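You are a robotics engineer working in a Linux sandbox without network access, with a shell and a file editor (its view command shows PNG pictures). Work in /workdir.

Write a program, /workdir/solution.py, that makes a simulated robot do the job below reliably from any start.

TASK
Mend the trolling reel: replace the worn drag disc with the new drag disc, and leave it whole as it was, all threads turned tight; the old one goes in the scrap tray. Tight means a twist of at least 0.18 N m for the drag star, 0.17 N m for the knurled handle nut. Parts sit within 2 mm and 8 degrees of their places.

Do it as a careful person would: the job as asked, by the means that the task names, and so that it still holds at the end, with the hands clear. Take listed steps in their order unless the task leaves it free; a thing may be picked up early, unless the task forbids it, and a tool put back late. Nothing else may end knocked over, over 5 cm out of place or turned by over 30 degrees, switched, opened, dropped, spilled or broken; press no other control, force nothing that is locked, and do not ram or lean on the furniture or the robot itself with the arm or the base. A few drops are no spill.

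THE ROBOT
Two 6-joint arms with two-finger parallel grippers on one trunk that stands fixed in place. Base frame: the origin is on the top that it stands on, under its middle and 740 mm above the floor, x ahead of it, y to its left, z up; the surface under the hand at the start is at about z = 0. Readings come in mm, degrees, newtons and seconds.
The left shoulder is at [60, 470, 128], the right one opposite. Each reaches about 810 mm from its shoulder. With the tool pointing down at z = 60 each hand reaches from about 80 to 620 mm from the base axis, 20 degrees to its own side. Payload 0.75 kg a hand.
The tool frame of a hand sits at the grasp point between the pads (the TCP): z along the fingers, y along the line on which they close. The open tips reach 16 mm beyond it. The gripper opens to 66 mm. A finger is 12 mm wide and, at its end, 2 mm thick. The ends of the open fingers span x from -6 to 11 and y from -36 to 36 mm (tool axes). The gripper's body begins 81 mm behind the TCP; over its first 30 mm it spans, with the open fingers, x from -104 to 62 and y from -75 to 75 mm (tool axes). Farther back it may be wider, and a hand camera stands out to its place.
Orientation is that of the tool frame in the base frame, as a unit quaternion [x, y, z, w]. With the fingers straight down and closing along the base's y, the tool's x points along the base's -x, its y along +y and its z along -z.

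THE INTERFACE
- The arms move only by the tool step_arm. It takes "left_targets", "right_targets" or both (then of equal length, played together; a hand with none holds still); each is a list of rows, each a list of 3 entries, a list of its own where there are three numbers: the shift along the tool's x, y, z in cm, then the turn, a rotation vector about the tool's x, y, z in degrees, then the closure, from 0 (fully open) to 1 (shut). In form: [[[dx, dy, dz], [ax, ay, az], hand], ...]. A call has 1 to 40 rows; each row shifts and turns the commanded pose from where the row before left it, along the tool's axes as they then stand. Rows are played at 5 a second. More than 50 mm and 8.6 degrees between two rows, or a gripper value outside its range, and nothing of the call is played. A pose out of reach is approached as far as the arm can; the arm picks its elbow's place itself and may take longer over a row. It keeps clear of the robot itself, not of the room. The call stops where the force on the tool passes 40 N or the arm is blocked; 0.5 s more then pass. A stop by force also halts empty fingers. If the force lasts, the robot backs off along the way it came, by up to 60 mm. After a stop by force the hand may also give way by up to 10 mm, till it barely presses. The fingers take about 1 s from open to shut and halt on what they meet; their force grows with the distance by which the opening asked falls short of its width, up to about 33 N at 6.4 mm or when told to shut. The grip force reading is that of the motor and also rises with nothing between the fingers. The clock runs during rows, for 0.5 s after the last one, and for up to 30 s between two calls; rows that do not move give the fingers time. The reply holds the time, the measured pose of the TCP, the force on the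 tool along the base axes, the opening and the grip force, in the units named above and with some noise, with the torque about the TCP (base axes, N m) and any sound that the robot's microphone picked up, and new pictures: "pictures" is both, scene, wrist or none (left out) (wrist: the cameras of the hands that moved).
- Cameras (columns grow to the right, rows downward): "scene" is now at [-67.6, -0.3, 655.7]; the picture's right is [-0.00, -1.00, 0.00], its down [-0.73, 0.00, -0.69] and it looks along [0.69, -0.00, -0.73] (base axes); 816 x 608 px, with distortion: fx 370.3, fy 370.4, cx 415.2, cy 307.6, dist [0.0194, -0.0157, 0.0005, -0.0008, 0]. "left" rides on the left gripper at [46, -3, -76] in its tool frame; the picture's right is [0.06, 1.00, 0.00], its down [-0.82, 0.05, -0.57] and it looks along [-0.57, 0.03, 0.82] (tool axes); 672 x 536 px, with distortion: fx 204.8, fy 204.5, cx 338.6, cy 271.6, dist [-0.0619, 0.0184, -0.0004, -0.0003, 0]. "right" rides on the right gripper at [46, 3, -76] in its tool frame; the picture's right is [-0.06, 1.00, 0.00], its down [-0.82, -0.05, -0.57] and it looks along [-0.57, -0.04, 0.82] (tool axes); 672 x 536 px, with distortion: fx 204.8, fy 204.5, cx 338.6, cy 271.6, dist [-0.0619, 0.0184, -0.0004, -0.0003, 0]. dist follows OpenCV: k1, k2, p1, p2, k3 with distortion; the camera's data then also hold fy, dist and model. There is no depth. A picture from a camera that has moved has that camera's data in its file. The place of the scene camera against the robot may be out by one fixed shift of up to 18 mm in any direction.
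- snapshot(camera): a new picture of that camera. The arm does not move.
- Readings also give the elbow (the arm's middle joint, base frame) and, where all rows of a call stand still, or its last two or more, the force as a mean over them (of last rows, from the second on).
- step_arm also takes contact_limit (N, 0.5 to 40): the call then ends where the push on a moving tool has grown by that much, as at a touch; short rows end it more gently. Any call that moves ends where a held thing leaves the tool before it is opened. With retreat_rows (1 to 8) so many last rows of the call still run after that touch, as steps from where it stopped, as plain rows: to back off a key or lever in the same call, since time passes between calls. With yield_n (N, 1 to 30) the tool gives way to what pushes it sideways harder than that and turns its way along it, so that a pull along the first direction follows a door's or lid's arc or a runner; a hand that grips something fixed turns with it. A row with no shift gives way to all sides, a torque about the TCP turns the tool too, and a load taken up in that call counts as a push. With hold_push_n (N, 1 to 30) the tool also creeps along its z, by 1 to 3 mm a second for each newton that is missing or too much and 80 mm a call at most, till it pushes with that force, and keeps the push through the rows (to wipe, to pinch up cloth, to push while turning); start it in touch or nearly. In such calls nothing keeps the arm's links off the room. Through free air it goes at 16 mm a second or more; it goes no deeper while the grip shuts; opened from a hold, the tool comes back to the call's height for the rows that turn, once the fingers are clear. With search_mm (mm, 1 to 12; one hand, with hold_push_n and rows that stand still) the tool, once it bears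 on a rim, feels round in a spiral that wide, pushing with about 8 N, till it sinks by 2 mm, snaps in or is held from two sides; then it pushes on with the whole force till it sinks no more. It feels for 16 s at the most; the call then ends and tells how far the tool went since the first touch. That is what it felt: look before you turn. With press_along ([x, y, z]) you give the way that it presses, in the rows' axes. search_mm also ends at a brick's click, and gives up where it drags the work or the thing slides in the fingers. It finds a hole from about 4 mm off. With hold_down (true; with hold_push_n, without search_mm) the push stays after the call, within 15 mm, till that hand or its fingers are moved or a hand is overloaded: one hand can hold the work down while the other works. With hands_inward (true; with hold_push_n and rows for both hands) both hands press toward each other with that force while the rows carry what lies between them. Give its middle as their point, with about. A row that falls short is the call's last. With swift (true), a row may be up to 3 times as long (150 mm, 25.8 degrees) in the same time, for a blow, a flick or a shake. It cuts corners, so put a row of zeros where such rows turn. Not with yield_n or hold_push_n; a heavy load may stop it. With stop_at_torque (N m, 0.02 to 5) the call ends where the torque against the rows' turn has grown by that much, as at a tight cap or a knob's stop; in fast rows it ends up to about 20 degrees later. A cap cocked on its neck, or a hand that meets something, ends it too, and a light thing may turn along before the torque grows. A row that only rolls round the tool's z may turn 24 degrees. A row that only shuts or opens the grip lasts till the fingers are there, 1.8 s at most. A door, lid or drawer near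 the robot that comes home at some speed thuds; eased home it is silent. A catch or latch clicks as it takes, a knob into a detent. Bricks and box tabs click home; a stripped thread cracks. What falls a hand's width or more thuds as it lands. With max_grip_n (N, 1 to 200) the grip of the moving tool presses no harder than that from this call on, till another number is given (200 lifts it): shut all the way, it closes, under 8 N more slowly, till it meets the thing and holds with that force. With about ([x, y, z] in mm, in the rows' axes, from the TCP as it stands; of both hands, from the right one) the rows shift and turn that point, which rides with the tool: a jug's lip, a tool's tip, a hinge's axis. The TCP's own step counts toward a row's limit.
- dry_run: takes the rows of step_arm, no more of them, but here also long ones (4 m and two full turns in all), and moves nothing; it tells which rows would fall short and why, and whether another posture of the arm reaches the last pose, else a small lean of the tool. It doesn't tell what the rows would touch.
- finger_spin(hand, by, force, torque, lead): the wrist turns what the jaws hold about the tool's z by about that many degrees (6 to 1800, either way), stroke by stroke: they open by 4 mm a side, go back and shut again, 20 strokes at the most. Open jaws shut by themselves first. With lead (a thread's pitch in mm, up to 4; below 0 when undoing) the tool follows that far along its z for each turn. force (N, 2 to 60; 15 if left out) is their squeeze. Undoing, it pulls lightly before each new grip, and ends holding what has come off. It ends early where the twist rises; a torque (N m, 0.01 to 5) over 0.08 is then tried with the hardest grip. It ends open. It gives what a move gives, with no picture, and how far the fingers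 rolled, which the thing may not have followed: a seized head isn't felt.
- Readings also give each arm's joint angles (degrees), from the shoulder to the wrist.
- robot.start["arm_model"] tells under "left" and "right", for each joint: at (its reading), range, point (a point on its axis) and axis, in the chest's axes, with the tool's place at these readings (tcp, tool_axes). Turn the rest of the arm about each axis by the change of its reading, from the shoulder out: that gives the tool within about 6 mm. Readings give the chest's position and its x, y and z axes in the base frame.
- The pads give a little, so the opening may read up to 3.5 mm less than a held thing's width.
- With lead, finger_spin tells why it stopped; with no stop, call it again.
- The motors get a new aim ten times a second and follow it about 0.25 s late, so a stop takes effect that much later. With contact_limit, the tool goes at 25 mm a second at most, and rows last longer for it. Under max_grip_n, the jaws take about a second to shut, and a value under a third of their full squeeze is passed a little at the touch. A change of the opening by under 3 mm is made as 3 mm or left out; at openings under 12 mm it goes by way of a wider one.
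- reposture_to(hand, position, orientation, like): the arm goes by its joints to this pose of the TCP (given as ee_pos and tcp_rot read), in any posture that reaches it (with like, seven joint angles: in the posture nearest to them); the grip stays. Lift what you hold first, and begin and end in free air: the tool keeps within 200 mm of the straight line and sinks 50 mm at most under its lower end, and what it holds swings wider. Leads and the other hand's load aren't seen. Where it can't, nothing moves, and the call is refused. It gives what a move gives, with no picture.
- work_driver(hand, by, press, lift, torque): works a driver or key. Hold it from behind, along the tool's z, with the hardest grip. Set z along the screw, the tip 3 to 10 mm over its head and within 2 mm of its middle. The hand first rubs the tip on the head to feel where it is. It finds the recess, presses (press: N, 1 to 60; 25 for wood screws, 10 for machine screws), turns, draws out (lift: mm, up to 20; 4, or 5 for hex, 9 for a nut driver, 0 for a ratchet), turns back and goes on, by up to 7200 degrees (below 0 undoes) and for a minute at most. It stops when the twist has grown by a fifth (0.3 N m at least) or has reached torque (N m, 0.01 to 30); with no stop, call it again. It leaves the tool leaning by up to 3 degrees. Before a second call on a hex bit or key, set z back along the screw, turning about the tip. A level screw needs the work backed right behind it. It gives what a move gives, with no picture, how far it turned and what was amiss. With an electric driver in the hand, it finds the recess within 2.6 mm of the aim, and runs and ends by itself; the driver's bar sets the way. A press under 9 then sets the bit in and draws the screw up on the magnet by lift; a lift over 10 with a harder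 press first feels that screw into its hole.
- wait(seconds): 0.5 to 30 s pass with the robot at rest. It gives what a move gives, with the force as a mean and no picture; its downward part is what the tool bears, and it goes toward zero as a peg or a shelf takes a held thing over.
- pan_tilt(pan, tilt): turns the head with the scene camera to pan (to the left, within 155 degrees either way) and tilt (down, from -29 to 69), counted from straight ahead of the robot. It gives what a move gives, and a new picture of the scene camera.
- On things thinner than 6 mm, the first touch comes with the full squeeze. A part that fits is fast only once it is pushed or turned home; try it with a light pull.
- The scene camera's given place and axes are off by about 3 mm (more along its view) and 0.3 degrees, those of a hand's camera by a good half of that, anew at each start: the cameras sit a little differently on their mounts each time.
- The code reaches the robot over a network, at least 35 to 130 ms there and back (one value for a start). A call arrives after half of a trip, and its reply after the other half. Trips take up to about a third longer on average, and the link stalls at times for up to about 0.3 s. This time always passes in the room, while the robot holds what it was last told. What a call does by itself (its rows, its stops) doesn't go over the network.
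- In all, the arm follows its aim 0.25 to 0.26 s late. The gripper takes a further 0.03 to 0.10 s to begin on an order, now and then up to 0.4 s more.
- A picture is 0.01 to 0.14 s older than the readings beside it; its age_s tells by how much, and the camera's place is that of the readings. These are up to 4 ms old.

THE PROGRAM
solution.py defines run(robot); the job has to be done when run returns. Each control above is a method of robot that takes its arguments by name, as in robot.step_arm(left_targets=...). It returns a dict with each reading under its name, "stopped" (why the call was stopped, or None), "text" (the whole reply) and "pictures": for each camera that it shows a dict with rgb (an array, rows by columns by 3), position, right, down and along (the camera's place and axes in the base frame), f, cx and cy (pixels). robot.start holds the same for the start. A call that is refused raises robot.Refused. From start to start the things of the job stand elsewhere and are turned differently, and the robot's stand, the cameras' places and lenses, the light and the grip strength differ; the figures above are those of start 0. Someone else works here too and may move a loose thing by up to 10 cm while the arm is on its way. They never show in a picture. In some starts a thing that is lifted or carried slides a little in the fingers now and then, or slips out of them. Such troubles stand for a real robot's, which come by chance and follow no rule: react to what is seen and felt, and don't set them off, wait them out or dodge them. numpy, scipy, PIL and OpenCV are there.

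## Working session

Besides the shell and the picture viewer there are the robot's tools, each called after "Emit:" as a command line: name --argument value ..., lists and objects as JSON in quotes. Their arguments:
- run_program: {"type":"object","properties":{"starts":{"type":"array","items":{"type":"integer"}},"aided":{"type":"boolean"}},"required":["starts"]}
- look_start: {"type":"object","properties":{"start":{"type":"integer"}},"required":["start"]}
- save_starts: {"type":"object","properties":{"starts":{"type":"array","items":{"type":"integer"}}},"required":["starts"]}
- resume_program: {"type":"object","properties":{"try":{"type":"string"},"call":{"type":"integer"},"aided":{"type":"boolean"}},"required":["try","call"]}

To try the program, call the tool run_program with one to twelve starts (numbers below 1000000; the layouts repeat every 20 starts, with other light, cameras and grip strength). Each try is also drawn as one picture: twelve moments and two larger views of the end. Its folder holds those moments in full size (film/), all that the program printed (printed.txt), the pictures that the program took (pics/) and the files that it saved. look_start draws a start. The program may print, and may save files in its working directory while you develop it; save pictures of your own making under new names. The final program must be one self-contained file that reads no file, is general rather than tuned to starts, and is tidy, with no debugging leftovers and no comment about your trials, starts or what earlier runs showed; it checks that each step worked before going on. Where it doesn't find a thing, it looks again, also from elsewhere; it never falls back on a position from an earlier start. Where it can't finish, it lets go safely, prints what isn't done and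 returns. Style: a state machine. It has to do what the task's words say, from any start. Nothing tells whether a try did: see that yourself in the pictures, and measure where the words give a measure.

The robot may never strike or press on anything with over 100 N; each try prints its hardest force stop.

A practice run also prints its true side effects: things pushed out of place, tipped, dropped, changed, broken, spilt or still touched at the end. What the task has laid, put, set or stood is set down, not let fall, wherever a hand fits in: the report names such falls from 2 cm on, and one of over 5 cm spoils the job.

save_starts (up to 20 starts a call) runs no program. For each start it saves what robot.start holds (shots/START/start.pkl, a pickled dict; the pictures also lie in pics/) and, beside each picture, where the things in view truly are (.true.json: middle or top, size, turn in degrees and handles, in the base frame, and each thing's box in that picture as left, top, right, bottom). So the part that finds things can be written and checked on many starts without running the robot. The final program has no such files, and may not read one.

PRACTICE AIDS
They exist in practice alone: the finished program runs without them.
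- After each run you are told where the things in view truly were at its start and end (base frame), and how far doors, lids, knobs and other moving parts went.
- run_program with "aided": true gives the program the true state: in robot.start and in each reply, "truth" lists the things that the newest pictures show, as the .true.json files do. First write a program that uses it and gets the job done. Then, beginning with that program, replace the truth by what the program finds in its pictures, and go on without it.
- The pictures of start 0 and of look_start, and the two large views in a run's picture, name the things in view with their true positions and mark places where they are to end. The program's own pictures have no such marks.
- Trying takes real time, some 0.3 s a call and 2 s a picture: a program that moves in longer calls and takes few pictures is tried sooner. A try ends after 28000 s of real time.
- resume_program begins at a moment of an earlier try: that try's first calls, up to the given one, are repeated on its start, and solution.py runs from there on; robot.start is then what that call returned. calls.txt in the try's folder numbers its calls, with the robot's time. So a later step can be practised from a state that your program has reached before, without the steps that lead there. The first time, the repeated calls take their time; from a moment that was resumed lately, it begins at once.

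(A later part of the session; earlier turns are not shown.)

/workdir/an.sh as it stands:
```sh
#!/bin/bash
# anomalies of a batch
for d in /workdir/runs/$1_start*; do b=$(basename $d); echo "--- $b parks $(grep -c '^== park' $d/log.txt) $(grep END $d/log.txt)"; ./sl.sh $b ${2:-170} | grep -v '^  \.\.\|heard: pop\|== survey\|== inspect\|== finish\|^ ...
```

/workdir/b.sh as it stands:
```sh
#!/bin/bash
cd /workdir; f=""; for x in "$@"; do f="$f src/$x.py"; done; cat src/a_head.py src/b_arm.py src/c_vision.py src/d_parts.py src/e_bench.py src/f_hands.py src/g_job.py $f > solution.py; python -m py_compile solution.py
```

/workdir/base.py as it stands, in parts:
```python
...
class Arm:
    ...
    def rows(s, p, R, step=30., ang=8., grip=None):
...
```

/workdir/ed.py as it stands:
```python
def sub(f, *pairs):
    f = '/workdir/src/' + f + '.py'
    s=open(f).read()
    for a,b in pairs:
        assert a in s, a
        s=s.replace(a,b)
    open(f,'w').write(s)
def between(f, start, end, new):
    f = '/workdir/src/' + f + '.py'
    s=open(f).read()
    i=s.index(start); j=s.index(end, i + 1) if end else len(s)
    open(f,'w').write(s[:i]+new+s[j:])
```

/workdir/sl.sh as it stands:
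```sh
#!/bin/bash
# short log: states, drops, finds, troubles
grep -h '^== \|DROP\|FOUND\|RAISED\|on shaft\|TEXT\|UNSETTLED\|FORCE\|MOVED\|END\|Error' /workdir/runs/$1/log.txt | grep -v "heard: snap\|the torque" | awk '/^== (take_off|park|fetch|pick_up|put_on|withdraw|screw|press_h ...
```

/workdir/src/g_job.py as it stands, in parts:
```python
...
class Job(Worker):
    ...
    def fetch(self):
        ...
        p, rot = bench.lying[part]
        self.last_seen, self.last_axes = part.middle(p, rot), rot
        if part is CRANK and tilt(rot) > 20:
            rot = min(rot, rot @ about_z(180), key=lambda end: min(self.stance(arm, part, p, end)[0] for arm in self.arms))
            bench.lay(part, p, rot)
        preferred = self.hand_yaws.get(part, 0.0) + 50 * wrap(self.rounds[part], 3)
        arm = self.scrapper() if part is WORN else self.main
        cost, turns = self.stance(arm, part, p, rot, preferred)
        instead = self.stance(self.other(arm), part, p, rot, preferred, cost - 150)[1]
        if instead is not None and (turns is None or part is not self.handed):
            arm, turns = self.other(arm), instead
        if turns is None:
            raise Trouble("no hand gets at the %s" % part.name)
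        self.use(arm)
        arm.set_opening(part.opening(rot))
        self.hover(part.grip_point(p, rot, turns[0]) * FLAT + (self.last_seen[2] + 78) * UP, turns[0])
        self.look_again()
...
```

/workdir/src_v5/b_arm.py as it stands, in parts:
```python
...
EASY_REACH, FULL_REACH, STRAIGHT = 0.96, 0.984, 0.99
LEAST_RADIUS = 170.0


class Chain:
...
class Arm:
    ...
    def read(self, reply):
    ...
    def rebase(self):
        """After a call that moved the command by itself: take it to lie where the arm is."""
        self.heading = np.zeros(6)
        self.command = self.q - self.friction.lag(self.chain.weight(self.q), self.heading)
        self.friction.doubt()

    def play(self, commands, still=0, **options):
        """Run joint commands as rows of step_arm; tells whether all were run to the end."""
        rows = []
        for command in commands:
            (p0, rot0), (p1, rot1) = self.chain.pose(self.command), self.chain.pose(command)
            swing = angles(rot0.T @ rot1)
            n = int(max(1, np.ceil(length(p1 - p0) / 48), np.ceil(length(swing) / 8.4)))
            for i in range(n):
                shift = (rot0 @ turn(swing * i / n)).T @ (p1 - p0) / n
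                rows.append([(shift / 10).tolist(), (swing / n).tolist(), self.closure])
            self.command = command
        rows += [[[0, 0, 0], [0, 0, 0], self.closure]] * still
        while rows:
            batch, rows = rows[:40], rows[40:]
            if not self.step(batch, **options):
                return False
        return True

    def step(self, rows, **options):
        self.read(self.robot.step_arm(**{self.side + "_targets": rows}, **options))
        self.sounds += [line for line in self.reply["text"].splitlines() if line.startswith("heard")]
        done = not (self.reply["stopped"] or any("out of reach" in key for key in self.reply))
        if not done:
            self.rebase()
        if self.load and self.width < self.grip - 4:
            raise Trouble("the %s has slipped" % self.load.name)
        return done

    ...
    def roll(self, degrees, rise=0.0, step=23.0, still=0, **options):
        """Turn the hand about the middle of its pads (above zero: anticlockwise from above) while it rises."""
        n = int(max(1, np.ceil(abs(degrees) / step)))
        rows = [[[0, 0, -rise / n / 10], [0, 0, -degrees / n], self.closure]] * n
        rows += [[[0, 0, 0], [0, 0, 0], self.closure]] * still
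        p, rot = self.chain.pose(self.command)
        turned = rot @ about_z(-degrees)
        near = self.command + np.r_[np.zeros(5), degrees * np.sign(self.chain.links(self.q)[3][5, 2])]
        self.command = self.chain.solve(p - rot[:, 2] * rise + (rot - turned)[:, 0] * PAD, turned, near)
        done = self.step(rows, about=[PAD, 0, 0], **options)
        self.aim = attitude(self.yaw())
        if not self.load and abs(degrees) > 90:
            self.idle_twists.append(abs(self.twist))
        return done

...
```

```bash
cd /workdir && ./b.sh && cp solution.py keep/solution_049.py && cp -r src keep/src_049 && ./an.sh 049 170 30 | grep -v UNSETTLED; grep -h "roll -2" runs/049_start312/log.txt | cut -c1-140 | tail -14
```

```text
--- 049_start312 parks 8 END call 760 t 1048.9
  RAISED Trouble('the drag star is not where it was') p [422.1 374.5  30.6] lean [0.1 0.5] yaw 107.0 w 65.7 f [ 2.6 -0.4  3.2] tw -0.10
== search drag star [left] call 526 t 711
    on shaft #79 None | true [412.4 307 0] yaw 23 tilt 0
  FOUND 0.00 [414.9 308.8   0. ] tilt 0 yaw 53 true [412.4 307 0] yaw 23 tilt 0
  RAISED Trouble('the crank does not go down the shaft') p [297.8 159.6 167.5] lean [ 0.4 -0.2] yaw -90.5 w 18.0 f [ 1.3 -2.2 12.9] tw 0.05
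--- 049_start313 parks 7 END call 747 t 1039.7
  RAISED Trouble('the handle nut does not take its thread') p [296.9 153.8 183.3] lean [-0.6 -0. ] yaw -212.1 w 23.9 f [-4.8  9.3 -4.2] tw 0.11
--- 049_start314 parks 8 END call 798 t 1132.0
  RAISED Trouble('the fingers do not close on the new disc') p [ 256.3 -103.    43.4] lean [ -1.3 -16. ] yaw -15.1 w 52.8 f [ 2.6 -8.9 -0.9] tw 0.00
== search new disc [left] call 383 t 532
    on shaft #54 None 0.88 | 1.00 true [254.4 -99 16] yaw -99 tilt 0
    MOVED white stand [254.0, -93.0, 8.0] [253.0, -97.0, 8.0]
  FOUND 0.00 [ 247.6 -124.5   10.1] tilt 31 yaw 1 true [245.4 -125 -2] yaw -122 tilt 32
--- 049_start315 parks 7 END call 711 t 983.1
--- 049_start316 parks 7 END call 717 t 1039.4
--- 049_start317 parks 7 END call 722 t 1022.9
--- 049_start318 parks 7 END call 734 t 1005.4
  RAISED Trouble('the fingers do not close on the worn disc') p [302.7 107.3 110. ] lean [0.2 0.1] yaw -0.3 w 52.2 f [ 0.1 -0.8  2.4] tw -0.07
== search worn disc [left] call 304 t 416
    on shaft #40 [300.4 107.   96. ] | true [300.4 107 96] yaw -110 tilt 0
--- 049_start319 parks 7 END call 781 t 1133.6
--- 049_start320 parks 8 END call 733 t 1105.2
--- 049_start321 parks 8 END call 802 t 1141.8
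  RAISED Trouble('the handle nut does not take its thread') p [241.   51.9 184.7] lean [-0.2  0. ] yaw -226.3 w 23.5 f [-4.6 10.8 -4.1] tw 0.12
--- 049_start322 parks 8 END call 927 t 1394.4
  RAISED Trouble('the crank does not go down the shaft') p [211.5  97.7 168.8] lean [ 0.2 -0.3] yaw -90.1 w 17.9 f [ 0.2 -1.2  4. ] tw -0.02
  RAISED Refused('the rows must be a list of 1 to 40 entries') p [210.9 104.6 174.2] lean [-0.2  0.3] yaw 92.3 w 23.6 f [ 1.2 -2.5 -1.2] tw 0.11
== search handle nut [left] call 764 t 1121
    on shaft #101 [210.4 102.  152.1] 0.28 | 0.54 true [210.4 102 152] yaw -131 tilt 0
    TEXT 771 ['left hand out of reach, approached as far as the arm can: row 27 (row 27: joint 6 at its end (1 is at the shoulder); short by 2.0 mm and 6.0 degrees)']
--- 049_start323 parks 7 END call 729 t 1033.6
    TEXT 101 ['stopped in row 2 (left hand): the held thing left the tool; the commanded pose is now the measured one']
  RAISED Trouble('the handle nut has slipped') p [291.7 190.4 196.4] lean [-0.1  0.2] yaw 108.9 w 0.0 f [ 4.3 -4.6  2.2] tw -0.02 STOP
== search handle nut [left] call 102 t 163
    on shaft #9 [290.4 188.  158.3] 0.66 | 0.74 true [290.4 188 158] yaw -20 tilt 0
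  roll -280 p [294.  164.5 149.6] lean [-0.3 -0.3] yaw -190.3 w 55.8 f [ 3.3 -7.9  8.7] tw -0.14 idle 0.11
  roll -22 p [294.6 165.7 149.5] lean [-0.2 -0.2] yaw -212.5 w 55.8 f [ 4.2 -7.   8.3] tw -0.20 idle 0.11
  roll -297 p [296.7 160.6 151.8] lean [ 0.  -0.5] yaw -98.7 w 55.8 f [-0.8  2.8  0. ] tw 0.35 STOP idle 0.11
  roll -2 p [296.7 160.6 151.8] lean [ 0.  -0.5] yaw -99.8 w 55.8 f [ 0.3 -1.4  1.1] tw -0.32 idle 0.11
  roll -2 p [296.5 160.7 151.8] lean [-0.  -0.5] yaw -102.1 w 55.8 f [-0.1 -1.5  0.9] tw -0.40 idle 0.11
  roll -2 p [296.4 160.7 151.8] lean [-0.  -0.5] yaw -104.7 w 55.8 f [-1.9  0.4  0. ] tw -0.42 idle 0.11
  roll -2 p [295.1 164.  172.5] lean [-0.2 -0. ] yaw -184.0 w 23.2 f [ 1.6 -3.7  2.1] tw -0.49 idle 0.11
  roll -2 p [295.3 164.  172.4] lean [-0.2  0. ] yaw -186.6 w 23.2 f [ 1.2 -3.6  1.3] tw -0.53 idle 0.11
```

```bash
cd /workdir && f() { grep -n -B$3 -A$4 "$2" runs/049_start$1/log.txt | grep -v "reel #" | cut -c1-200; echo; }; f 322 "Refused" 6 22; f 314 "RAISED" 12 1; f 318 RAISED 6 12; f 313 RAISED 8 10; f 321 RAISED 8 10
```

```text
318-  roll -320 p [209.1 104.3 174.6] lean [-0.2  0.3] yaw -227.3 w 23.9 f [ 2.7 -8.1  0.2] tw -0.14 idle 0.10
319-  close True [23.6] err [ 0.7  0.3 -1.6] p [211.  105.3 170.9] lean [-0.2 -0.3] yaw 91.6 w 23.6 f [-0.5  0.3  3.2] tw -0.10
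320-  roll -170 p [212.   98.5 170.5] lean [ 0.1 -0.5] yaw -77.5 w 23.6 f [-0.3 -0.3  2. ] tw -0.13 idle 0.10
321-  roll -150 p [208.7 104.5 169.8] lean [-0.5 -0.4] yaw -228.0 w 23.6 f [ 0.3 -2.7  6.3] tw -0.10 idle 0.10
322-    UNSETTLED [-0.3 -0.4  2.7] p [210.  104.6 174.3] lean [-0.   0.3] yaw 92.1 w 39.5 f [ 1.8 -2.9 -2.5] tw 0.10
323-  close True [23.6] err [ 0.7 -0.4  2.7] p [210.9 104.6 174.2] lean [-0.2  0.3] yaw 92.3 w 23.6 f [ 1.2 -2.5 -1.2] tw 0.11
324:  RAISED Refused('the rows must be a list of 1 to 40 entries') p [210.9 104.6 174.2] lean [-0.2  0.3] yaw 92.3 w 23.6 f [ 1.2 -2.5 -1.2] tw 0.11
325-== recover handle nut [left] call 760 t 1113
326-  pull False p [212.9 104.1 174.5] lean [-0.6 -0.2] yaw 51.8 w 23.6 f [  5.6 -14.3   0.1] tw 0.12
327-== search handle nut [left] call 764 t 1121
329-    on shaft #101 [210.4 102.  152.1] 0.28 | 0.54 true [210.4 102 152] yaw -131 tilt 0
330-== take_off handle nut [left] call 767 t 1127
332-    TEXT 771 ['left hand out of reach, approached as far as the arm can: row 27 (row 27: joint 6 at its end (1 is at the shoulder); short by 2.0 mm and 6.0 degrees)']
333-  close True [23.9] err [ 1.2 -0.6 -1.3] p [209.5 103.6 170.3] lean [-0.1  0.2] yaw -227.7 w 23.9 f [-1.5  4.3  1.4] tw 0.03
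334-  pull False p [209.7 103.7 170.4] lean [ 0.2 -0.2] yaw -227.7 w 23.9 f [  5.3 -10.3   1.6] tw 0.09
335-  roll 320 p [211.3 104.4 171.4] lean [-0.   0.1] yaw 91.5 w 23.6 f [  4.6 -10.9   0.4] tw 0.11 idle 0.10
336-  pull False p [211.3 104.8 172.8] lean [ 0.1 -0.1] yaw 91.6 w 23.6 f [ 3.8 -8.6  2.6] tw -0.13
337-    UNSETTLED [ 1.4 -1.1  2.4] p [209.7 103.  174.8] lean [0.1 0.4] yaw -226.7 w 39.5 f [-3.   5.6 -4.2] tw -0.06
338-  close True [23.9] err [ 1.6 -0.9  2.4] p [210.  103.2 174.9] lean [0.1 0.4] yaw -226.6 w 23.9 f [-2.8  4.9 -1. ] tw -0.08
339-  roll 319 p [211.2 103.6 175.6] lean [0.2 0. ] yaw 92.1 w 23.9 f [ 1.8 -6.2  4.7] tw 0.12 idle 0.10
340-  pull False p [211.2 103.7 175.7] lean [0. 0.] yaw 92.4 w 23.9 f [  4.9 -11.5   1.7] tw -0.10
341-    UNSETTLED [ 0.4 -1.  -1.9] p [208.8 103.2 171.5] lean [-0.1  0. ] yaw -227.2 w 39.9 f [-3.3  4.7 -1.8] tw -0.09
342-  close True [23.9] err [ 1.4 -0.7 -2. ] p [209.8 103.5 171.3] lean [-0.2  0. ] yaw -227.2 w 23.9 f [-2.7  4.5  0.1] tw -0.10
343-  roll 319 p [211.3 104.  171.9] lean [ 0.2 -0.7] yaw 92.1 w 23.9 f [ 2.1 -6.1  6.6] tw 0.14 idle 0.10
344-  pull False p [211.3 104.2 172.1] lean [ 0.1 -0.1] yaw 92.3 w 23.9 f [ 4.  -6.7 -3.5] tw -0.10
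345-  close True [23.9] err [ 0.8 -0.3 -1.3] p [209.2 104.  173. ] lean [-0.4  0.1] yaw -228.1 w 23.9 f [-0.6 -0.8  3.1] tw -0.03
346-  roll 320 p [211.1 104.5 173.7] lean [-0.1 -0.5] yaw 91.4 w 23.9 f [ 0.9 -5.1  8.2] tw 0.11 idle 0.10

140-    hold [ 3.  -0.4 18. ] [0.  0.  4.3]
141-    tray True [394.6 -85.2  -0. ] true [392.4 -84 0] yaw -82 tilt 0
142-  bear above 0.4 err [0.5 1.3 0.4] p [397.7 -85.5  22.4] lean [0.4 0. ] yaw -39.4 w 36.9 f [-2.2 -1.9  5.6] tw 0.05
143-    locate #51 worn disc r 15 at [394.5 -83.6   5.4] off [-0.3  0.6  1.4] rot [ -0.1  -0.  -35.5] 0.84 | 0.95 true [393.4 -82 4] yaw -132 tilt 0
144-    tray True [395.1 -85.   -0. ] true [392.4 -84 0] yaw -82 tilt 0
145-== fetch new disc [right] call 368 t 504
147-    locate #53 new disc r 20 at [255.7 -99.3  17.1] off [-4.6 -1.6  1.1] rot [ 0.1  0.  -1.1] 0.87 | 0.99 true [254.4 -99 16] yaw -99 tilt 0
148-    locate #54 new disc r 20 at [255.6 -99.5  16.4] off [-0.1 -0.2  0.4] rot [-0.1  0.6 -1.6] 0.88 | 1.00 true [254.4 -99 16] yaw -99 tilt 0
149-== pick_up new disc [left] call 374 t 521
150-    UNSETTLED [-1.1  3.8 -6. ] p [253.6 -95.4  32. ] lean [  0.8 -14.6] yaw -15.0 w 52.5 f [ 3.  -7.7 -1.4] tw 0.13
151-  close False [0.0] err [ 1.6 -3.8  9.4] p [ 256.3 -103.    43.4] lean [ -1.3 -16. ] yaw -15.1 w 52.8 f [ 2.6 -8.9 -0.9] tw 0.00
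152:  RAISED Trouble('the fingers do not close on the new disc') p [ 256.3 -103.    43.4] lean [ -1.3 -16. ] yaw -15.1 w 52.8 f [ 2.6 -8.9 -0.9] tw 0.00
153-== recover new disc [left] call 383 t 532

104-  bear above -0.4 err [-0.8  0.1 -0.4] p [271.5 311.8  20.8] lean [0.1 0.2] yaw -0.2 w 16.7 f [-1.8 -0.4 11.8] tw -0.06
105-    locate #37 pressure plate r 15 at [269.8 311.7  -0.6] off [ 0.5  0.6 -0.6] rot [ 0.  -0.2 -3.2] 0.60 | 0.75 true [266.4 310 0] yaw -90 tilt 0
106-== take_off worn disc [left] call 295 t 404
109-  close False [41.2] err [-0.7  0.3 -2.8] p [302.7 107.3 110. ] lean [0.2 0.1] yaw -0.3 w 52.2 f [ 0.1 -0.8  2.4] tw -0.07
110:  RAISED Trouble('the fingers do not close on the worn disc') p [302.7 107.3 110. ] lean [0.2 0.1] yaw -0.3 w 52.2 f [ 0.1 -0.8  2.4] tw -0.07
111-== recover worn disc [left] call 304 t 416
112-== search worn disc [left] call 304 t 416
114-    on shaft #40 [300.4 107.   96. ] | true [300.4 107 96] yaw -110 tilt 0
115-== take_off worn disc [left] call 307 t 420
118-  close True [35.1] err [-0.4 -0.6 -0.5] p [303.  106.4 112.3] lean [-0.  -0.2] yaw 0.3 w 35.1 f [ 1.8 -0.6  3.9] tw 0.05
119-== hand_over worn disc [left] call 318 t 432
120-  place [210. -50.   0.] [-0.1  0.   0. ]
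121-    locate #43 worn disc r 12 at [211.2 -51.   56.8] off [ 1.4  0.3 -1.3] rot [-0.5 -1.7 -2. ] 0.89 | 0.85 true [211.4 -52 59] yaw -110 tilt 1
122-    hold [ 1.3  0.3 17.6] [ 0.   0.  -1.9]

280-== put_on handle nut [left] call 661 t 888
282-    locate #94 handle nut r 12 at [301.1 159.8 179.5] off [-0.6 -0.4  0.1] rot [-2.9 -5.  72.9] 0.53 | 0.73 true [301.4 159 182] yaw -18 tilt 1
283-    hold [ 0.9  0.8 22.4] [  0.    0.  -35.1]
284-  bear above -0.3 err [ 2.2 -1.2 -0.3] p [302.1 161.8 180.4] lean [-0.5  0.7] yaw 107.9 w 23.9 f [ 1.9 -1.1 12.8] tw 0.02
285-== screw handle nut [left] call 671 t 902
286-  roll -320 p [295.3 154.5 179.9] lean [0.6 0.9] yaw -212.1 w 23.9 f [ 0.5 -3.9 14.6] tw -0.17 idle 0.09
287-  pull True p [296.9 153.8 183.3] lean [-0.6 -0. ] yaw -212.1 w 23.9 f [-4.8  9.3 -4.2] tw 0.11
288:  RAISED Trouble('the handle nut does not take its thread') p [296.9 153.8 183.3] lean [-0.6 -0. ] yaw -212.1 w 23.9 f [-4.8  9.3 -4.2] tw 0.11
289-== recover handle nut [left] call 673 t 909
290-  pull True p [297.5 152.9 187.7] lean [-0.1  0. ] yaw -212.2 w 23.9 f [-2.3  1.8 -6.1] tw -0.07
291-== put_on handle nut [left] call 676 t 912
293-    locate #95 handle nut r 12 at [304.3 162.5 179.9] off [ 0.4 -0.2  1.3] rot [-2.4 -7.4 71.1] 0.58 | 0.82 true [304.4 161 181] yaw -18 tilt 3
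294-    hold [ 1.2  0.5 21.1] [  0.    0.  -36.8]
295-  bear above -2.3 err [ 0.5  0.7 -2.3] p [300.  164.  177.1] lean [-0.1 -0. ] yaw 107.9 w 23.9 f [ 0.2  1.2 13.7] tw -0.06
296-== screw handle nut [left] call 687 t 932
297-  roll -320 p [298.8 163.1 175.7] lean [-0.1  0.3] yaw -211.4 w 23.9 f [ 2.6 -1.6 14.2] tw -0.09 idle 0.09
298-  pull False p [298.7 163.  175.6] lean [-0.  -0.2] yaw -211.6 w 23.9 f [ 5.6 -8.9  3.8] tw 0.10

294-    hold [ 0.1  0.4 23.3] [  0.    0.  -20.5]
295-== put_on handle nut [left] call 716 t 991
296-    locate #103 handle nut r 12 at [244.1  50.9 185. ] off [ 1.  -0.7  0.8] rot [-0.4  2.2 71.2] 0.54 | 0.79 true [243.4 50 187] yaw -19 tilt 0
297-    hold [ 0.9 -0.6 22.5] [  0.    0.  -22.1]
298-  bear above -0.2 err [ 1.1 -0.8 -0.2] p [239.9  54.1 180.6] lean [-0.1 -0.2] yaw 93.3 w 23.5 f [  4.  -11.4   5.1] tw -0.12
299-== screw handle nut [left] call 725 t 1003
300-  roll -320 p [239.6  53.2 181.1] lean [0.2 0.5] yaw -226.1 w 23.5 f [  4.4 -10.7   6.3] tw -0.14 idle 0.11
301-  pull True p [241.   51.9 184.7] lean [-0.2  0. ] yaw -226.3 w 23.5 f [-4.6 10.8 -4.1] tw 0.12
302:  RAISED Trouble('the handle nut does not take its thread') p [241.   51.9 184.7] lean [-0.2  0. ] yaw -226.3 w 23.5 f [-4.6 10.8 -4.1] tw 0.12
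303-== recover handle nut [left] call 727 t 1008
304-  pull True p [243.2  52.3 193. ] lean [-0.2  0.2] yaw -225.9 w 23.5 f [-5.   9.9 -4.8] tw 0.12
305-== put_on handle nut [left] call 730 t 1012
306-    locate #104 handle nut r 12 at [244.3  52.4 183.7] off [-0.5 -0.9  3.2] rot [-2.5 -1.  71. ] 0.63 | 0.80 true [244.4 52 182] yaw -18 tilt 1
307-    hold [ 1.8 -0.1 19.3] [  0.    0.  -22.4]
308-  bear above 0.6 err [ 0.5 -0.7  0.6] p [239.7  55.1 178.2] lean [-0.2  0.2] yaw 93.3 w 23.3 f [ 4.3 -9.3  6.6] tw 0.03
309-== screw handle nut [left] call 742 t 1032
310-  roll -320 p [238.9  54.7 177.3] lean [0.2 0.5] yaw -225.8 w 23.3 f [ 4.4 -7.2  4.1] tw -0.14 idle 0.11
311-  pull False p [239.   54.6 177.4] lean [-0.2 -0.5] yaw -226.2 w 23.3 f [  5.2 -12.    3. ] tw 0.13
312-  close True [23.8] err [ 0.4 -0.1 -0.5] p [239.7  56.9 176.4] lean [ 0.1 -0.1] yaw 92.7 w 23.8 f [ 2.4 -5.9 -0.7] tw 0.11
```

```bash
cd /workdir && cat > e19.py <<'E'
from ed import *
sub('b_arm',
("        n = int(max(1, np.ceil(abs(degrees) / step)))\n", "        n = int(np.clip(np.ceil(abs(degrees) / step), 1, MOST_ROWS - still))\n"),
("batch, rows = rows[:40], rows[40:]", "batch, rows = rows[:MOST_ROWS], rows[MOST_ROWS:]"),
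("LEAST_RADIUS = 170.0\n", "LEAST_RADIUS = 170.0\nMOST_ROWS = 40\n"),
("""        self.read(self.robot.step_arm(**{self.side + "_targets": rows}, **options))
""", """        try:
            self.read(self.robot.step_arm(**{self.side + "_targets": rows}, **options))
        except self.robot.Refused:
            self.rebase()
            raise
"""))
sub('g_job', ("preferred, cost - 150)", "preferred, cost - 100)"))
E
python e19.py && ./b.sh z_debug
```

```text
(no output)
```

Emit:
run_program --starts '[324,325,326,327,328,329,330,331,332,333,334,335]' --aided true

```text
start 324: the program ran to its end; ended at 1099 s after 749 calls; force stops 0; side effects: none; picture: runs/050_start324/film.png
truly, at the start (base frame, mm): new drag disc middle [356.0, -13.0, 19.0], turned -66.0 degrees; drag spring stack middle [300.0, 150.0, 118.0], turned -90.0 degrees; crank handle middle [300.0, 150.0, 160.0], turned -90.0 degrees; gear cover middle [300.0, 150.0, 99.0], turned -90.0 degrees; drag star middle [300.0, 150.0, 138.0], turned -90.0 degrees; knurled handle nut middle [300.0, 150.0, 160.0], turned -90.0 degrees; scrap tray top [367.0, -166.0, 4.0], turned -61.0 degrees; leaflet middle [535.0, 182.0, 133.0], turned -90.0 degrees; white stand middle [356.0, -13.0, 8.0], turned -66.0 degrees; scrap tray middle [367.0, -166.0, 11.0], turned -61.0 degrees
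truly, at the end (base frame, mm): drag spring stack middle [300.0, 150.0, 118.0], turned -89.0 degrees; crank handle middle [300.0, 150.0, 160.0], turned -90.0 degrees; gear cover middle [300.0, 150.0, 99.0], turned -90.0 degrees; drag star middle [300.0, 150.0, 138.0], turned -18.0 degrees; knurled handle nut middle [300.0, 150.0, 160.0], turned -53.0 degrees; worn drag disc middle [368.0, -166.0, 7.0], turned -110.0 degrees; scrap tray top [367.0, -166.0, 4.0], turned -61.0 degrees; scrap tray middle [367.0, -166.0, 11.0], turned -61.0 degrees; leaflet middle [535.0, 182.0, 133.0], turned -90.0 degrees
The new drag disc is fitted, the threads are tight and the worn disc lies in the scrap tray.

start 325: the program ran to its end; ended at 1086 s after 746 calls; force stops 0; side effects: none; picture: runs/050_start325/film.png
truly, at the start (base frame, mm): new drag disc middle [327.0, -55.0, 19.0], turned -87.0 degrees; drag spring stack middle [250.0, 100.0, 118.0], turned -90.0 degrees; crank handle middle [250.0, 100.0, 160.0], turned -90.0 degrees; gear cover middle [250.0, 100.0, 99.0], turned -90.0 degrees; drag star middle [250.0, 100.0, 138.0], turned -90.0 degrees; knurled handle nut middle [250.0, 100.0, 160.0], turned -90.0 degrees; scrap tray top [248.0, -180.0, 4.0], turned -109.0 degrees; leaflet middle [514.0, 129.0, 133.0], turned -81.0 degrees; white stand middle [327.0, -55.0, 8.0], turned -87.0 degrees; scrap tray middle [248.0, -180.0, 11.0], turned -109.0 degrees
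truly, at the end (base frame, mm): drag spring stack middle [250.0, 100.0, 118.0], turned -90.0 degrees; crank handle middle [250.0, 100.0, 160.0], turned -90.0 degrees; gear cover middle [250.0, 100.0, 99.0], turned -90.0 degrees; drag star middle [250.0, 100.0, 138.0], turned -23.0 degrees; knurled handle nut middle [250.0, 100.0, 160.0], turned -32.0 degrees; worn drag disc middle [250.0, -177.0, 7.0], turned -14.0 degrees; scrap tray top [248.0, -180.0, 4.0], turned -109.0 degrees; scrap tray middle [248.0, -180.0, 11.0], turned -109.0 degrees; leaflet middle [514.0, 129.0, 133.0], turned -81.0 degrees; reel grease tub middle [670.0, -420.0, 23.0], turned -90.0 degrees
The new drag disc is fitted, the threads are tight and the worn disc lies in the scrap tray.

start 326: the program ran to its end; ended at 1041 s after 721 calls; force stops 0; side effects: none; picture: runs/050_start326/film.png
truly, at the start (base frame, mm): new drag disc middle [270.0, -13.0, 19.0], turned -78.0 degrees; drag spring stack middle [300.0, 150.0, 118.0], turned -90.0 degrees; crank handle middle [300.0, 150.0, 160.0], turned -90.0 degrees; gear cover middle [300.0, 150.0, 99.0], turned -90.0 degrees; drag star middle [300.0, 150.0, 138.0], turned -90.0 degrees; knurled handle nut middle [300.0, 150.0, 160.0], turned -90.0 degrees; scrap tray top [236.0, -127.0, 4.0], turned -106.0 degrees; white stand middle [270.0, -13.0, 8.0], turned -78.0 degrees; leaflet middle [609.0, 182.0, 133.0], turned -84.0 degrees
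truly, at the end (base frame, mm): drag spring stack middle [300.0, 150.0, 118.0], turned -106.0 degrees; crank handle middle [300.0, 150.0, 160.0], turned -90.0 degrees; gear cover middle [300.0, 150.0, 99.0], turned -90.0 degrees; drag star middle [300.0, 150.0, 138.0], turned -21.0 degrees; knurled handle nut middle [300.0, 150.0, 160.0], turned -36.0 degrees; worn drag disc middle [237.0, -128.0, 7.0], turned -70.0 degrees; scrap tray top [236.0, -128.0, 4.0], turned -106.0 degrees; scrap tray middle [236.0, -128.0, 11.0], turned -106.0 degrees; leaflet middle [609.0, 182.0, 133.0], turned -84.0 degrees
The new drag disc is fitted, the threads are tight and the worn disc lies in the scrap tray.

start 327: the program ran to its end; ended at 1137 s after 772 calls; force stops 0; side effects: none; picture: runs/050_start327/film.png
truly, at the start (base frame, mm): new drag disc middle [366.0, 26.0, 19.0], turned -116.0 degrees; drag spring stack middle [300.0, 200.0, 118.0], turned -90.0 degrees; crank handle middle [300.0, 200.0, 160.0], turned -90.0 degrees; gear cover middle [300.0, 200.0, 99.0], turned -90.0 degrees; drag star middle [300.0, 200.0, 138.0], turned -90.0 degrees; knurled handle nut middle [300.0, 200.0, 160.0], turned -90.0 degrees; scrap tray top [417.0, -96.0, 4.0], turned -61.0 degrees; leaflet middle [637.0, 228.0, 133.0], turned -75.0 degrees; white stand middle [366.0, 26.0, 8.0], turned -116.0 degrees
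truly, at the end (base frame, mm): drag spring stack middle [300.0, 200.0, 118.0], turned -93.0 degrees; crank handle middle [300.0, 200.0, 160.0], turned -90.0 degrees; gear cover middle [300.0, 200.0, 99.0], turned -90.0 degrees; drag star middle [300.0, 200.0, 138.0], turned -7.0 degrees; knurled handle nut middle [300.0, 200.0, 160.0], turned 79.0 degrees; worn drag disc middle [419.0, -95.0, 7.0], turned -111.0 degrees; scrap tray top [417.0, -96.0, 4.0], turned -61.0 degrees; leaflet middle [637.0, 228.0, 133.0], turned -75.0 degrees
The new drag disc is fitted, the threads are tight and the worn disc lies in the scrap tray.

start 328: the program ran to its end; ended at 1039 s after 753 calls; force stops 0; side effects: none; picture: runs/050_start328/film.png
truly, at the start (base frame, mm): new drag disc middle [228.0, -31.0, 19.0], turned -102.0 degrees; drag spring stack middle [300.0, 150.0, 118.0], turned -90.0 degrees; crank handle middle [300.0, 150.0, 160.0], turned -90.0 degrees; gear cover middle [300.0, 150.0, 99.0], turned -90.0 degrees; drag star middle [300.0, 150.0, 138.0], turned -90.0 degrees; knurled handle nut middle [300.0, 150.0, 160.0], turned -90.0 degrees; scrap tray top [390.0, -96.0, 4.0], turned -71.0 degrees; leaflet middle [579.0, 279.0, 133.0], turned -84.0 degrees; white stand middle [228.0, -31.0, 8.0], turned -102.0 degrees
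truly, at the end (base frame, mm): drag spring stack middle [300.0, 150.0, 118.0], turned -90.0 degrees; crank handle middle [300.0, 150.0, 160.0], turned -91.0 degrees; gear cover middle [300.0, 150.0, 99.0], turned -41.0 degrees; drag star middle [300.0, 150.0, 138.0], turned -69.0 degrees; knurled handle nut middle [300.0, 150.0, 160.0], turned -37.0 degrees; worn drag disc middle [391.0, -96.0, 7.0], turned -70.0 degrees; scrap tray top [390.0, -96.0, 4.0], turned -71.0 degrees; leaflet middle [579.0, 279.0, 133.0], turned -84.0 degrees
The new drag disc is fitted, the threads are tight and the worn disc lies in the scrap tray.

start 329: the program ran to its end; ended at 1035 s after 732 calls; force stops 0; side effects: none; picture: runs/050_start329/film.png
truly, at the start (base frame, mm): new drag disc middle [264.0, -45.0, 19.0], turned -76.0 degrees; drag spring stack middle [300.0, 150.0, 118.0], turned -90.0 degrees; crank handle middle [300.0, 150.0, 160.0], turned -90.0 degrees; gear cover middle [300.0, 150.0, 99.0], turned -90.0 degrees; drag star middle [300.0, 150.0, 138.0], turned -90.0 degrees; knurled handle nut middle [300.0, 150.0, 160.0], turned -90.0 degrees; scrap tray top [294.0, -149.0, 4.0], turned -90.0 degrees
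truly, at the end (base frame, mm): drag spring stack middle [300.0, 150.0, 118.0], turned -85.0 degrees; crank handle middle [300.0, 150.0, 160.0], turned -90.0 degrees; gear cover middle [300.0, 150.0, 99.0], turned -90.0 degrees; drag star middle [300.0, 150.0, 138.0], turned -20.0 degrees; knurled handle nut middle [300.0, 150.0, 160.0], turned -41.0 degrees; worn drag disc middle [296.0, -148.0, 7.0], turned -91.0 degrees; scrap tray top [294.0, -149.0, 4.0], turned -90.0 degrees; scrap tray middle [294.0, -149.0, 11.0], turned -90.0 degrees
The new drag disc is fitted, the threads are tight and the worn disc lies in the scrap tray.

start 330: the program ran to its end; ended at 976 s after 697 calls; force stops 0; side effects: none; picture: runs/050_start330/film.png
truly, at the start (base frame, mm): new drag disc middle [325.0, -32.0, 19.0], turned -87.0 degrees; drag spring stack middle [300.0, 150.0, 118.0], turned -90.0 degrees; crank handle middle [300.0, 150.0, 160.0], turned -90.0 degrees; gear cover middle [300.0, 150.0, 99.0], turned -90.0 degrees; drag star middle [300.0, 150.0, 138.0], turned -90.0 degrees; knurled handle nut middle [300.0, 150.0, 160.0], turned -90.0 degrees; scrap tray top [305.0, -153.0, 4.0], turned -109.0 degrees; leaflet middle [657.0, 202.0, 133.0], turned -74.0 degrees
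truly, at the end (base frame, mm): drag spring stack middle [300.0, 150.0, 118.0], turned -90.0 degrees; crank handle middle [300.0, 150.0, 160.0], turned -90.0 degrees; gear cover middle [300.0, 150.0, 99.0], turned -90.0 degrees; drag star middle [300.0, 150.0, 138.0], turned -21.0 degrees; knurled handle nut middle [300.0, 150.0, 160.0], turned -37.0 degrees; worn drag disc middle [306.0, -153.0, 7.0], turned -109.0 degrees; scrap tray top [305.0, -153.0, 4.0], turned -109.0 degrees; scrap tray middle [305.0, -153.0, 11.0], turned -109.0 degrees
The new drag disc is fitted, the threads are tight and the worn disc lies in the scrap tray.

start 331: the program ran to its end; ended at 1072 s after 734 calls; force stops 0; side effects: none; picture: runs/050_start331/film.png
truly, at the start (base frame, mm): new drag disc middle [187.0, -70.0, 19.0], turned -57.0 degrees; drag spring stack middle [250.0, 100.0, 118.0], turned -90.0 degrees; crank handle middle [250.0, 100.0, 160.0], turned -90.0 degrees; gear cover middle [250.0, 100.0, 99.0], turned -90.0 degrees; drag star middle [250.0, 100.0, 138.0], turned -90.0 degrees; knurled handle nut middle [250.0, 100.0, 160.0], turned -90.0 degrees; scrap tray top [334.0, -64.0, 4.0], turned -72.0 degrees; leaflet middle [562.0, 67.0, 133.0], turned -102.0 degrees; scrap tray middle [334.0, -64.0, 11.0], turned -72.0 degrees; white stand middle [187.0, -70.0, 8.0], turned -57.0 degrees
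truly, at the end (base frame, mm): drag spring stack middle [250.0, 100.0, 118.0], turned -107.0 degrees; crank handle middle [250.0, 100.0, 160.0], turned -90.0 degrees; gear cover middle [250.0, 100.0, 99.0], turned -90.0 degrees; drag star middle [250.0, 100.0, 138.0], turned -27.0 degrees; knurled handle nut middle [250.0, 100.0, 160.0], turned -28.0 degrees; worn drag disc middle [335.0, -62.0, 7.0], turned -29.0 degrees; scrap tray top [334.0, -64.0, 4.0], turned -72.0 degrees; reel grease tub middle [670.0, -420.0, 23.0], turned -90.0 degrees
The new drag disc is fitted, the threads are tight and the worn disc lies in the scrap tray.

start 332: the program ran to its end; ended at 1055 s after 729 calls; force stops 0; side effects: none; picture: runs/050_start332/film.png
truly, at the start (base frame, mm): new drag disc middle [229.0, -9.0, 19.0], turned -113.0 degrees; drag spring stack middle [300.0, 150.0, 118.0], turned -90.0 degrees; crank handle middle [300.0, 150.0, 160.0], turned -90.0 degrees; gear cover middle [300.0, 150.0, 99.0], turned -90.0 degrees; drag star middle [300.0, 150.0, 138.0], turned -90.0 degrees; knurled handle nut middle [300.0, 150.0, 160.0], turned -90.0 degrees; scrap tray top [383.0, -155.0, 4.0], turned -74.0 degrees; white stand middle [229.0, -9.0, 8.0], turned -113.0 degrees
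truly, at the end (base frame, mm): drag spring stack middle [300.0, 150.0, 118.0], turned -90.0 degrees; crank handle middle [300.0, 150.0, 160.0], turned -90.0 degrees; gear cover middle [300.0, 150.0, 99.0], turned -90.0 degrees; drag star middle [300.0, 150.0, 138.0], turned -15.0 degrees; knurled handle nut middle [300.0, 150.0, 160.0], turned -45.0 degrees; worn drag disc middle [383.0, -155.0, 7.0], turned -70.0 degrees; scrap tray top [383.0, -155.0, 4.0], turned -74.0 degrees; scrap tray middle [383.0, -155.0, 11.0], turned -74.0 degrees
The new drag disc is fitted, the threads are tight and the worn disc lies in the scrap tray.

start 333: the program ran to its end; ended at 1007 s after 719 calls; force stops 0; side effects: none; picture: runs/050_start333/film.png
truly, at the start (base frame, mm): new drag disc middle [312.0, -38.0, 19.0], turned -116.0 degrees; drag spring stack middle [300.0, 150.0, 118.0], turned -90.0 degrees; crank handle middle [300.0, 150.0, 160.0], turned -90.0 degrees; gear cover middle [300.0, 150.0, 99.0], turned -90.0 degrees; drag star middle [300.0, 150.0, 138.0], turned -90.0 degrees; knurled handle nut middle [300.0, 150.0, 160.0], turned -90.0 degrees; scrap tray top [354.0, -161.0, 4.0], turned -114.0 degrees; white stand middle [312.0, -38.0, 8.0], turned -116.0 degrees; leaflet middle [622.0, 260.0, 133.0], turned -108.0 degrees; scrap tray middle [354.0, -161.0, 11.0], turned -114.0 degrees
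truly, at the end (base frame, mm): drag spring stack middle [300.0, 150.0, 118.0], turned -92.0 degrees; crank handle middle [300.0, 150.0, 160.0], turned -91.0 degrees; gear cover middle [300.0, 150.0, 99.0], turned -90.0 degrees; drag star middle [300.0, 150.0, 138.0], turned 44.0 degrees; knurled handle nut middle [300.0, 150.0, 160.0], turned -45.0 degrees; worn drag disc middle [357.0, -162.0, 7.0], turned -69.0 degrees; scrap tray top [354.0, -163.0, 4.0], turned -114.0 degrees; scrap tray middle [354.0, -163.0, 11.0], turned -114.0 degrees; leaflet middle [622.0, 260.0, 133.0], turned -108.0 degrees
The new drag disc is fitted, the threads are tight and the worn disc lies in the scrap tray.

start 334: the program ran to its end; ended at 1396 s after 901 calls; force stops 0; side effects: none; picture: runs/050_start334/film.png
truly, at the start (base frame, mm): new drag disc middle [254.0, -93.0, 19.0], turned -99.0 degrees; drag spring stack middle [300.0, 100.0, 118.0], turned -90.0 degrees; crank handle middle [300.0, 100.0, 160.0], turned -90.0 degrees; gear cover middle [300.0, 100.0, 99.0], turned -90.0 degrees; drag star middle [300.0, 100.0, 138.0], turned -90.0 degrees; knurled handle nut middle [300.0, 100.0, 160.0], turned -90.0 degrees; scrap tray top [392.0, -78.0, 4.0], turned -82.0 degrees; leaflet middle [618.0, 112.0, 133.0], turned -89.0 degrees; white stand middle [254.0, -93.0, 8.0], turned -99.0 degrees; scrap tray middle [392.0, -78.0, 11.0], turned -82.0 degrees
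truly, at the end (base frame, mm): drag spring stack middle [300.0, 100.0, 118.0], turned -89.0 degrees; crank handle middle [300.0, 100.0, 160.0], turned -90.0 degrees; gear cover middle [300.0, 100.0, 99.0], turned -90.0 degrees; drag star middle [300.0, 100.0, 138.0], turned -23.0 degrees; knurled handle nut middle [300.0, 100.0, 160.0], turned -22.0 degrees; worn drag disc middle [393.0, -78.0, 7.0], turned -130.0 degrees; scrap tray top [392.0, -78.0, 4.0], turned -82.0 degrees; white stand middle [254.0, -93.0, 8.0], turned -99.0 degrees
The new drag disc is fitted, the threads are tight and the worn disc lies in the scrap tray.

start 335: the program ran to its end; ended at 984 s after 708 calls; force stops 0; side effects: none; picture: runs/050_start335/film.png
truly, at the start (base frame, mm): new drag disc middle [277.0, 30.0, 19.0], turned -72.0 degrees; drag spring stack middle [300.0, 150.0, 118.0], turned -90.0 degrees; crank handle middle [300.0, 150.0, 160.0], turned -90.0 degrees; gear cover middle [300.0, 150.0, 99.0], turned -90.0 degrees; drag star middle [300.0, 150.0, 138.0], turned -90.0 degrees; knurled handle nut middle [300.0, 150.0, 160.0], turned -90.0 degrees; scrap tray top [406.0, -125.0, 4.0], turned -115.0 degrees; white stand middle [277.0, 30.0, 8.0], turned -72.0 degrees; leaflet middle [586.0, 225.0, 133.0], turned -73.0 degrees
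truly, at the end (base frame, mm): drag spring stack middle [300.0, 150.0, 118.0], turned -90.0 degrees; crank handle middle [300.0, 150.0, 160.0], turned -91.0 degrees; gear cover middle [300.0, 150.0, 99.0], turned -90.0 degrees; drag star middle [300.0, 150.0, 138.0], turned -20.0 degrees; knurled handle nut middle [300.0, 150.0, 160.0], turned -75.0 degrees; worn drag disc middle [409.0, -124.0, 7.0], turned -70.0 degrees; scrap tray top [406.0, -125.0, 4.0], turned -115.0 degrees; leaflet middle [586.0, 225.0, 133.0], turned -73.0 degrees; scrap tray middle [406.0, -125.0, 11.0], turned -115.0 degrees
The new drag disc is fitted, the threads are tight and the worn disc lies in the scrap tray.
```

```bash
cd /workdir && ./an.sh 050 170 30 | grep -v UNSETTLED
```

```text
--- 050_start324 parks 7 END call 749 t 1098.6
    TEXT 286 ['stopped in row 7 (left hand): the held thing left the tool; the commanded pose is now the measured one']
  RAISED Trouble('the pressure plate has slipped') p [288.4 139.6 173.5] lean [0.4 0.1] yaw 0.0 w 5.2 f [ 4.6 -4.9  5.9] tw 0.02 STOP
== search pressure plate [left] call 288 t 427
    on shaft #36 [284.4 139.7 102. ] | true [284.403 139.658 102] yaw -93 tilt 0
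    TEXT 305 ['stopped in row 5 (left hand): the held thing left the tool; the commanded pose is now the measured one']
  RAISED Trouble('the pressure plate has slipped') p [287.5 139.7 153.6] lean [0.4 0.1] yaw 0.0 w 9.9 f [ 5.5 -6.3  5.6] tw 0.05 STOP
== search pressure plate [left] call 307 t 451
    on shaft #39 [284.4 139.7 102. ] | true [284.403 139.658 102] yaw -118 tilt 0
--- 050_start325 parks 7 END call 746 t 1085.9
  RAISED Trouble('the worn disc is not where it was') p [258.1 -45.1  28.6] lean [-0.  -0.3] yaw -0.4 w 52.0 f [0.4 2.2 3.1] tw -0.12
== search worn disc [right] call 324 t 485
    on shaft #48 None | true [186.403 -23.6579 0] yaw -84 tilt 0
  FOUND 0.00 [186.1 -23.9   0. ] tilt 0 yaw -0 true [186.403 -23.6579 0] yaw -84 tilt 0
--- 050_start326 parks 7 END call 721 t 1040.9
    MOVED crank handle [357.0, 327.0, 15.0] [436.0, 315.0, 15.0]
  RAISED Trouble('the crank is not where it was') p [350.1 331.6  94.7] lean [ 0.  -0.3] yaw -90.0 w 33.8 f [ 7.8 -4.3 -0.3] tw -0.09
== search crank [left] call 593 t 831
    on shaft #89 None | true [429.4 321 0] yaw -90 tilt 0
  FOUND 0.00 [431.7 322.4   0. ] tilt 0 yaw 89 true [429.4 321 0] yaw -90 tilt 0
--- 050_start327 parks 8 END call 772 t 1137.0
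--- 050_start328 parks 7 END call 753 t 1039.0
  RAISED Trouble('the fingers do not get down beside the gear cover') p [366.5 534.3  22.2] lean [-0.3 -0.2] yaw -15.1 w 65.5 f [-8.8 -2.7  6.2] tw -0.12
== search gear cover [left] call 439 t 606
    on shaft #64 None 0.89 | 0.85 true [360.4 532 0] yaw -90 tilt 0
  FOUND 0.00 [363.7 535.7   0. ] tilt 0 yaw -2 true [360.4 532 0] yaw -90 tilt 0
--- 050_start329 parks 7 END call 732 t 1034.8
    TEXT 229 ['stopped in row 7 (left hand): the held thing left the tool; the commanded pose is now the measured one']
  RAISED Trouble('the spring stack has slipped') p [291.3 161.2 190. ] lean [ 0.4 -0.2] yaw -0.1 w 0.0 f [ 2.7 -1.3  0.9] tw 0.03 STOP
== search spring stack [left] call 230 t 333
    on shaft #28 [287.4 161.  114. ] | true [287.4 161 114] yaw -90 tilt 0
  RAISED Trouble('the crank is not where it was') p [352.1 331.3  53.2] lean [ 0.2 -0.3] yaw -89.9 w 34.0 f [1.4 0.4 3.6] tw 0.09
== search crank [left] call 606 t 829
    on shaft #90 None | true [420.4 311 0] yaw -95 tilt 0
  FOUND 0.00 [422.7 312.6   0. ] tilt 0 yaw 86 true [420.4 311 0] yaw -95 tilt 0
--- 050_start330 parks 7 END call 697 t 976.1
  RAISED Trouble('the crank does not go down the shaft') p [294.2 131.8 169. ] lean [ 0.4 -0.2] yaw -90.4 w 17.9 f [-0.9  1.4  7.2] tw -0.07
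--- 050_start331 parks 7 END call 734 t 1071.4
--- 050_start332 parks 7 END call 729 t 1054.7
--- 050_start333 parks 7 END call 719 t 1007.2
--- 050_start334 parks 7 END call 901 t 1396.2
    TEXT 115 ['stopped in row 4 (left hand): the held thing left the tool; the commanded pose is now the measured one']
  RAISED Trouble('the crank has slipped') p [294.   88.2 193. ] lean [ 0.3 -0.1] yaw -89.9 w 0.0 f [-0.4  1.3 -1.1] tw 0.01 STOP
== search crank [left] call 116 t 179
    on shaft #13 [293.4  91.  145. ] | true [293.4 91 145] yaw -90 tilt 0
  RAISED Trouble('the pressure plate is not where it was') p [389.4 226.7  37.5] lean [-0.3 -0.2] yaw 0.0 w 33.2 f [2.6 0.2 3.1] tw 0.16
== search pressure plate [left] call 432 t 595
    on shaft #67 None | true [441.4 209 0] yaw -90 tilt 0
  FOUND 0.00 [552.2 205.1  18.7] tilt 90 yaw -2 true [441.4 209 0] yaw -90 tilt 0
  RAISED Trouble('no hand gets at the pressure plate') p [463.5 256.  300.6] lean [ 0.2 -0.6] yaw -68.8 w 66.0 f [ 4.5 -2.8  0. ] tw -0.14
== search pressure plate [left] call 463 t 677
    on shaft #82 None 0.27 | 0.39 true [441.4 209 0] yaw -90 tilt 0
  FOUND 0.00 [514.4 267.3  18.7] tilt 90 yaw 91 true [441.4 209 0] yaw -90 tilt 0
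  RAISED Trouble('no hand gets at the pressure plate') p [360.6 307.4 102.9] lean [-0.   0.5] yaw -28.6 w 66.0 f [ 2.9 -1.8  3.1] tw 0.15
== search pressure plate [left] call 509 t 782
    on shaft #105 None 0.42 0.33 0.24 | 0.43 0.25 0.44 true [441.4 209 0] yaw -90 tilt 0
  FOUND 0.00 [544.8 316.7  18.7] tilt 90 yaw -176 true [441.4 209 0] yaw -90 tilt 0
  RAISED Trouble('no hand gets at the pressure plate') p [329.3 371.2 105. ] lean [-0.2  0.4] yaw -19.8 w 66.0 f [ 0.3 -0.5  3.4] tw 0.06
== search pressure plate [left] call 541 t 864
    on shaft #121 None 0.25 0.21 | 0.34 0.24 true [441.4 209 0] yaw -90 tilt 0
  FOUND 0.00 [443.6 211.4   0. ] tilt 0 yaw 0 true [441.4 209 0] yaw -90 tilt 0
--- 050_start335 parks 7 END call 708 t 983.5
    TEXT 94 ['stopped in row 2 (left hand): the held thing left the tool; the commanded pose is now the measured one']
  RAISED Trouble('the handle nut has slipped') p [288.3 151.7 195.2] lean [ 0.2 -0.1] yaw 105.6 w 0.0 f [-2.5  3.9 -0.9] tw -0.04 STOP
== search handle nut [left] call 95 t 148
    on shaft #9 [289.4 148.  158.3] 0.70 | 0.83 true [289.4 148 158] yaw -18 tilt 0
```

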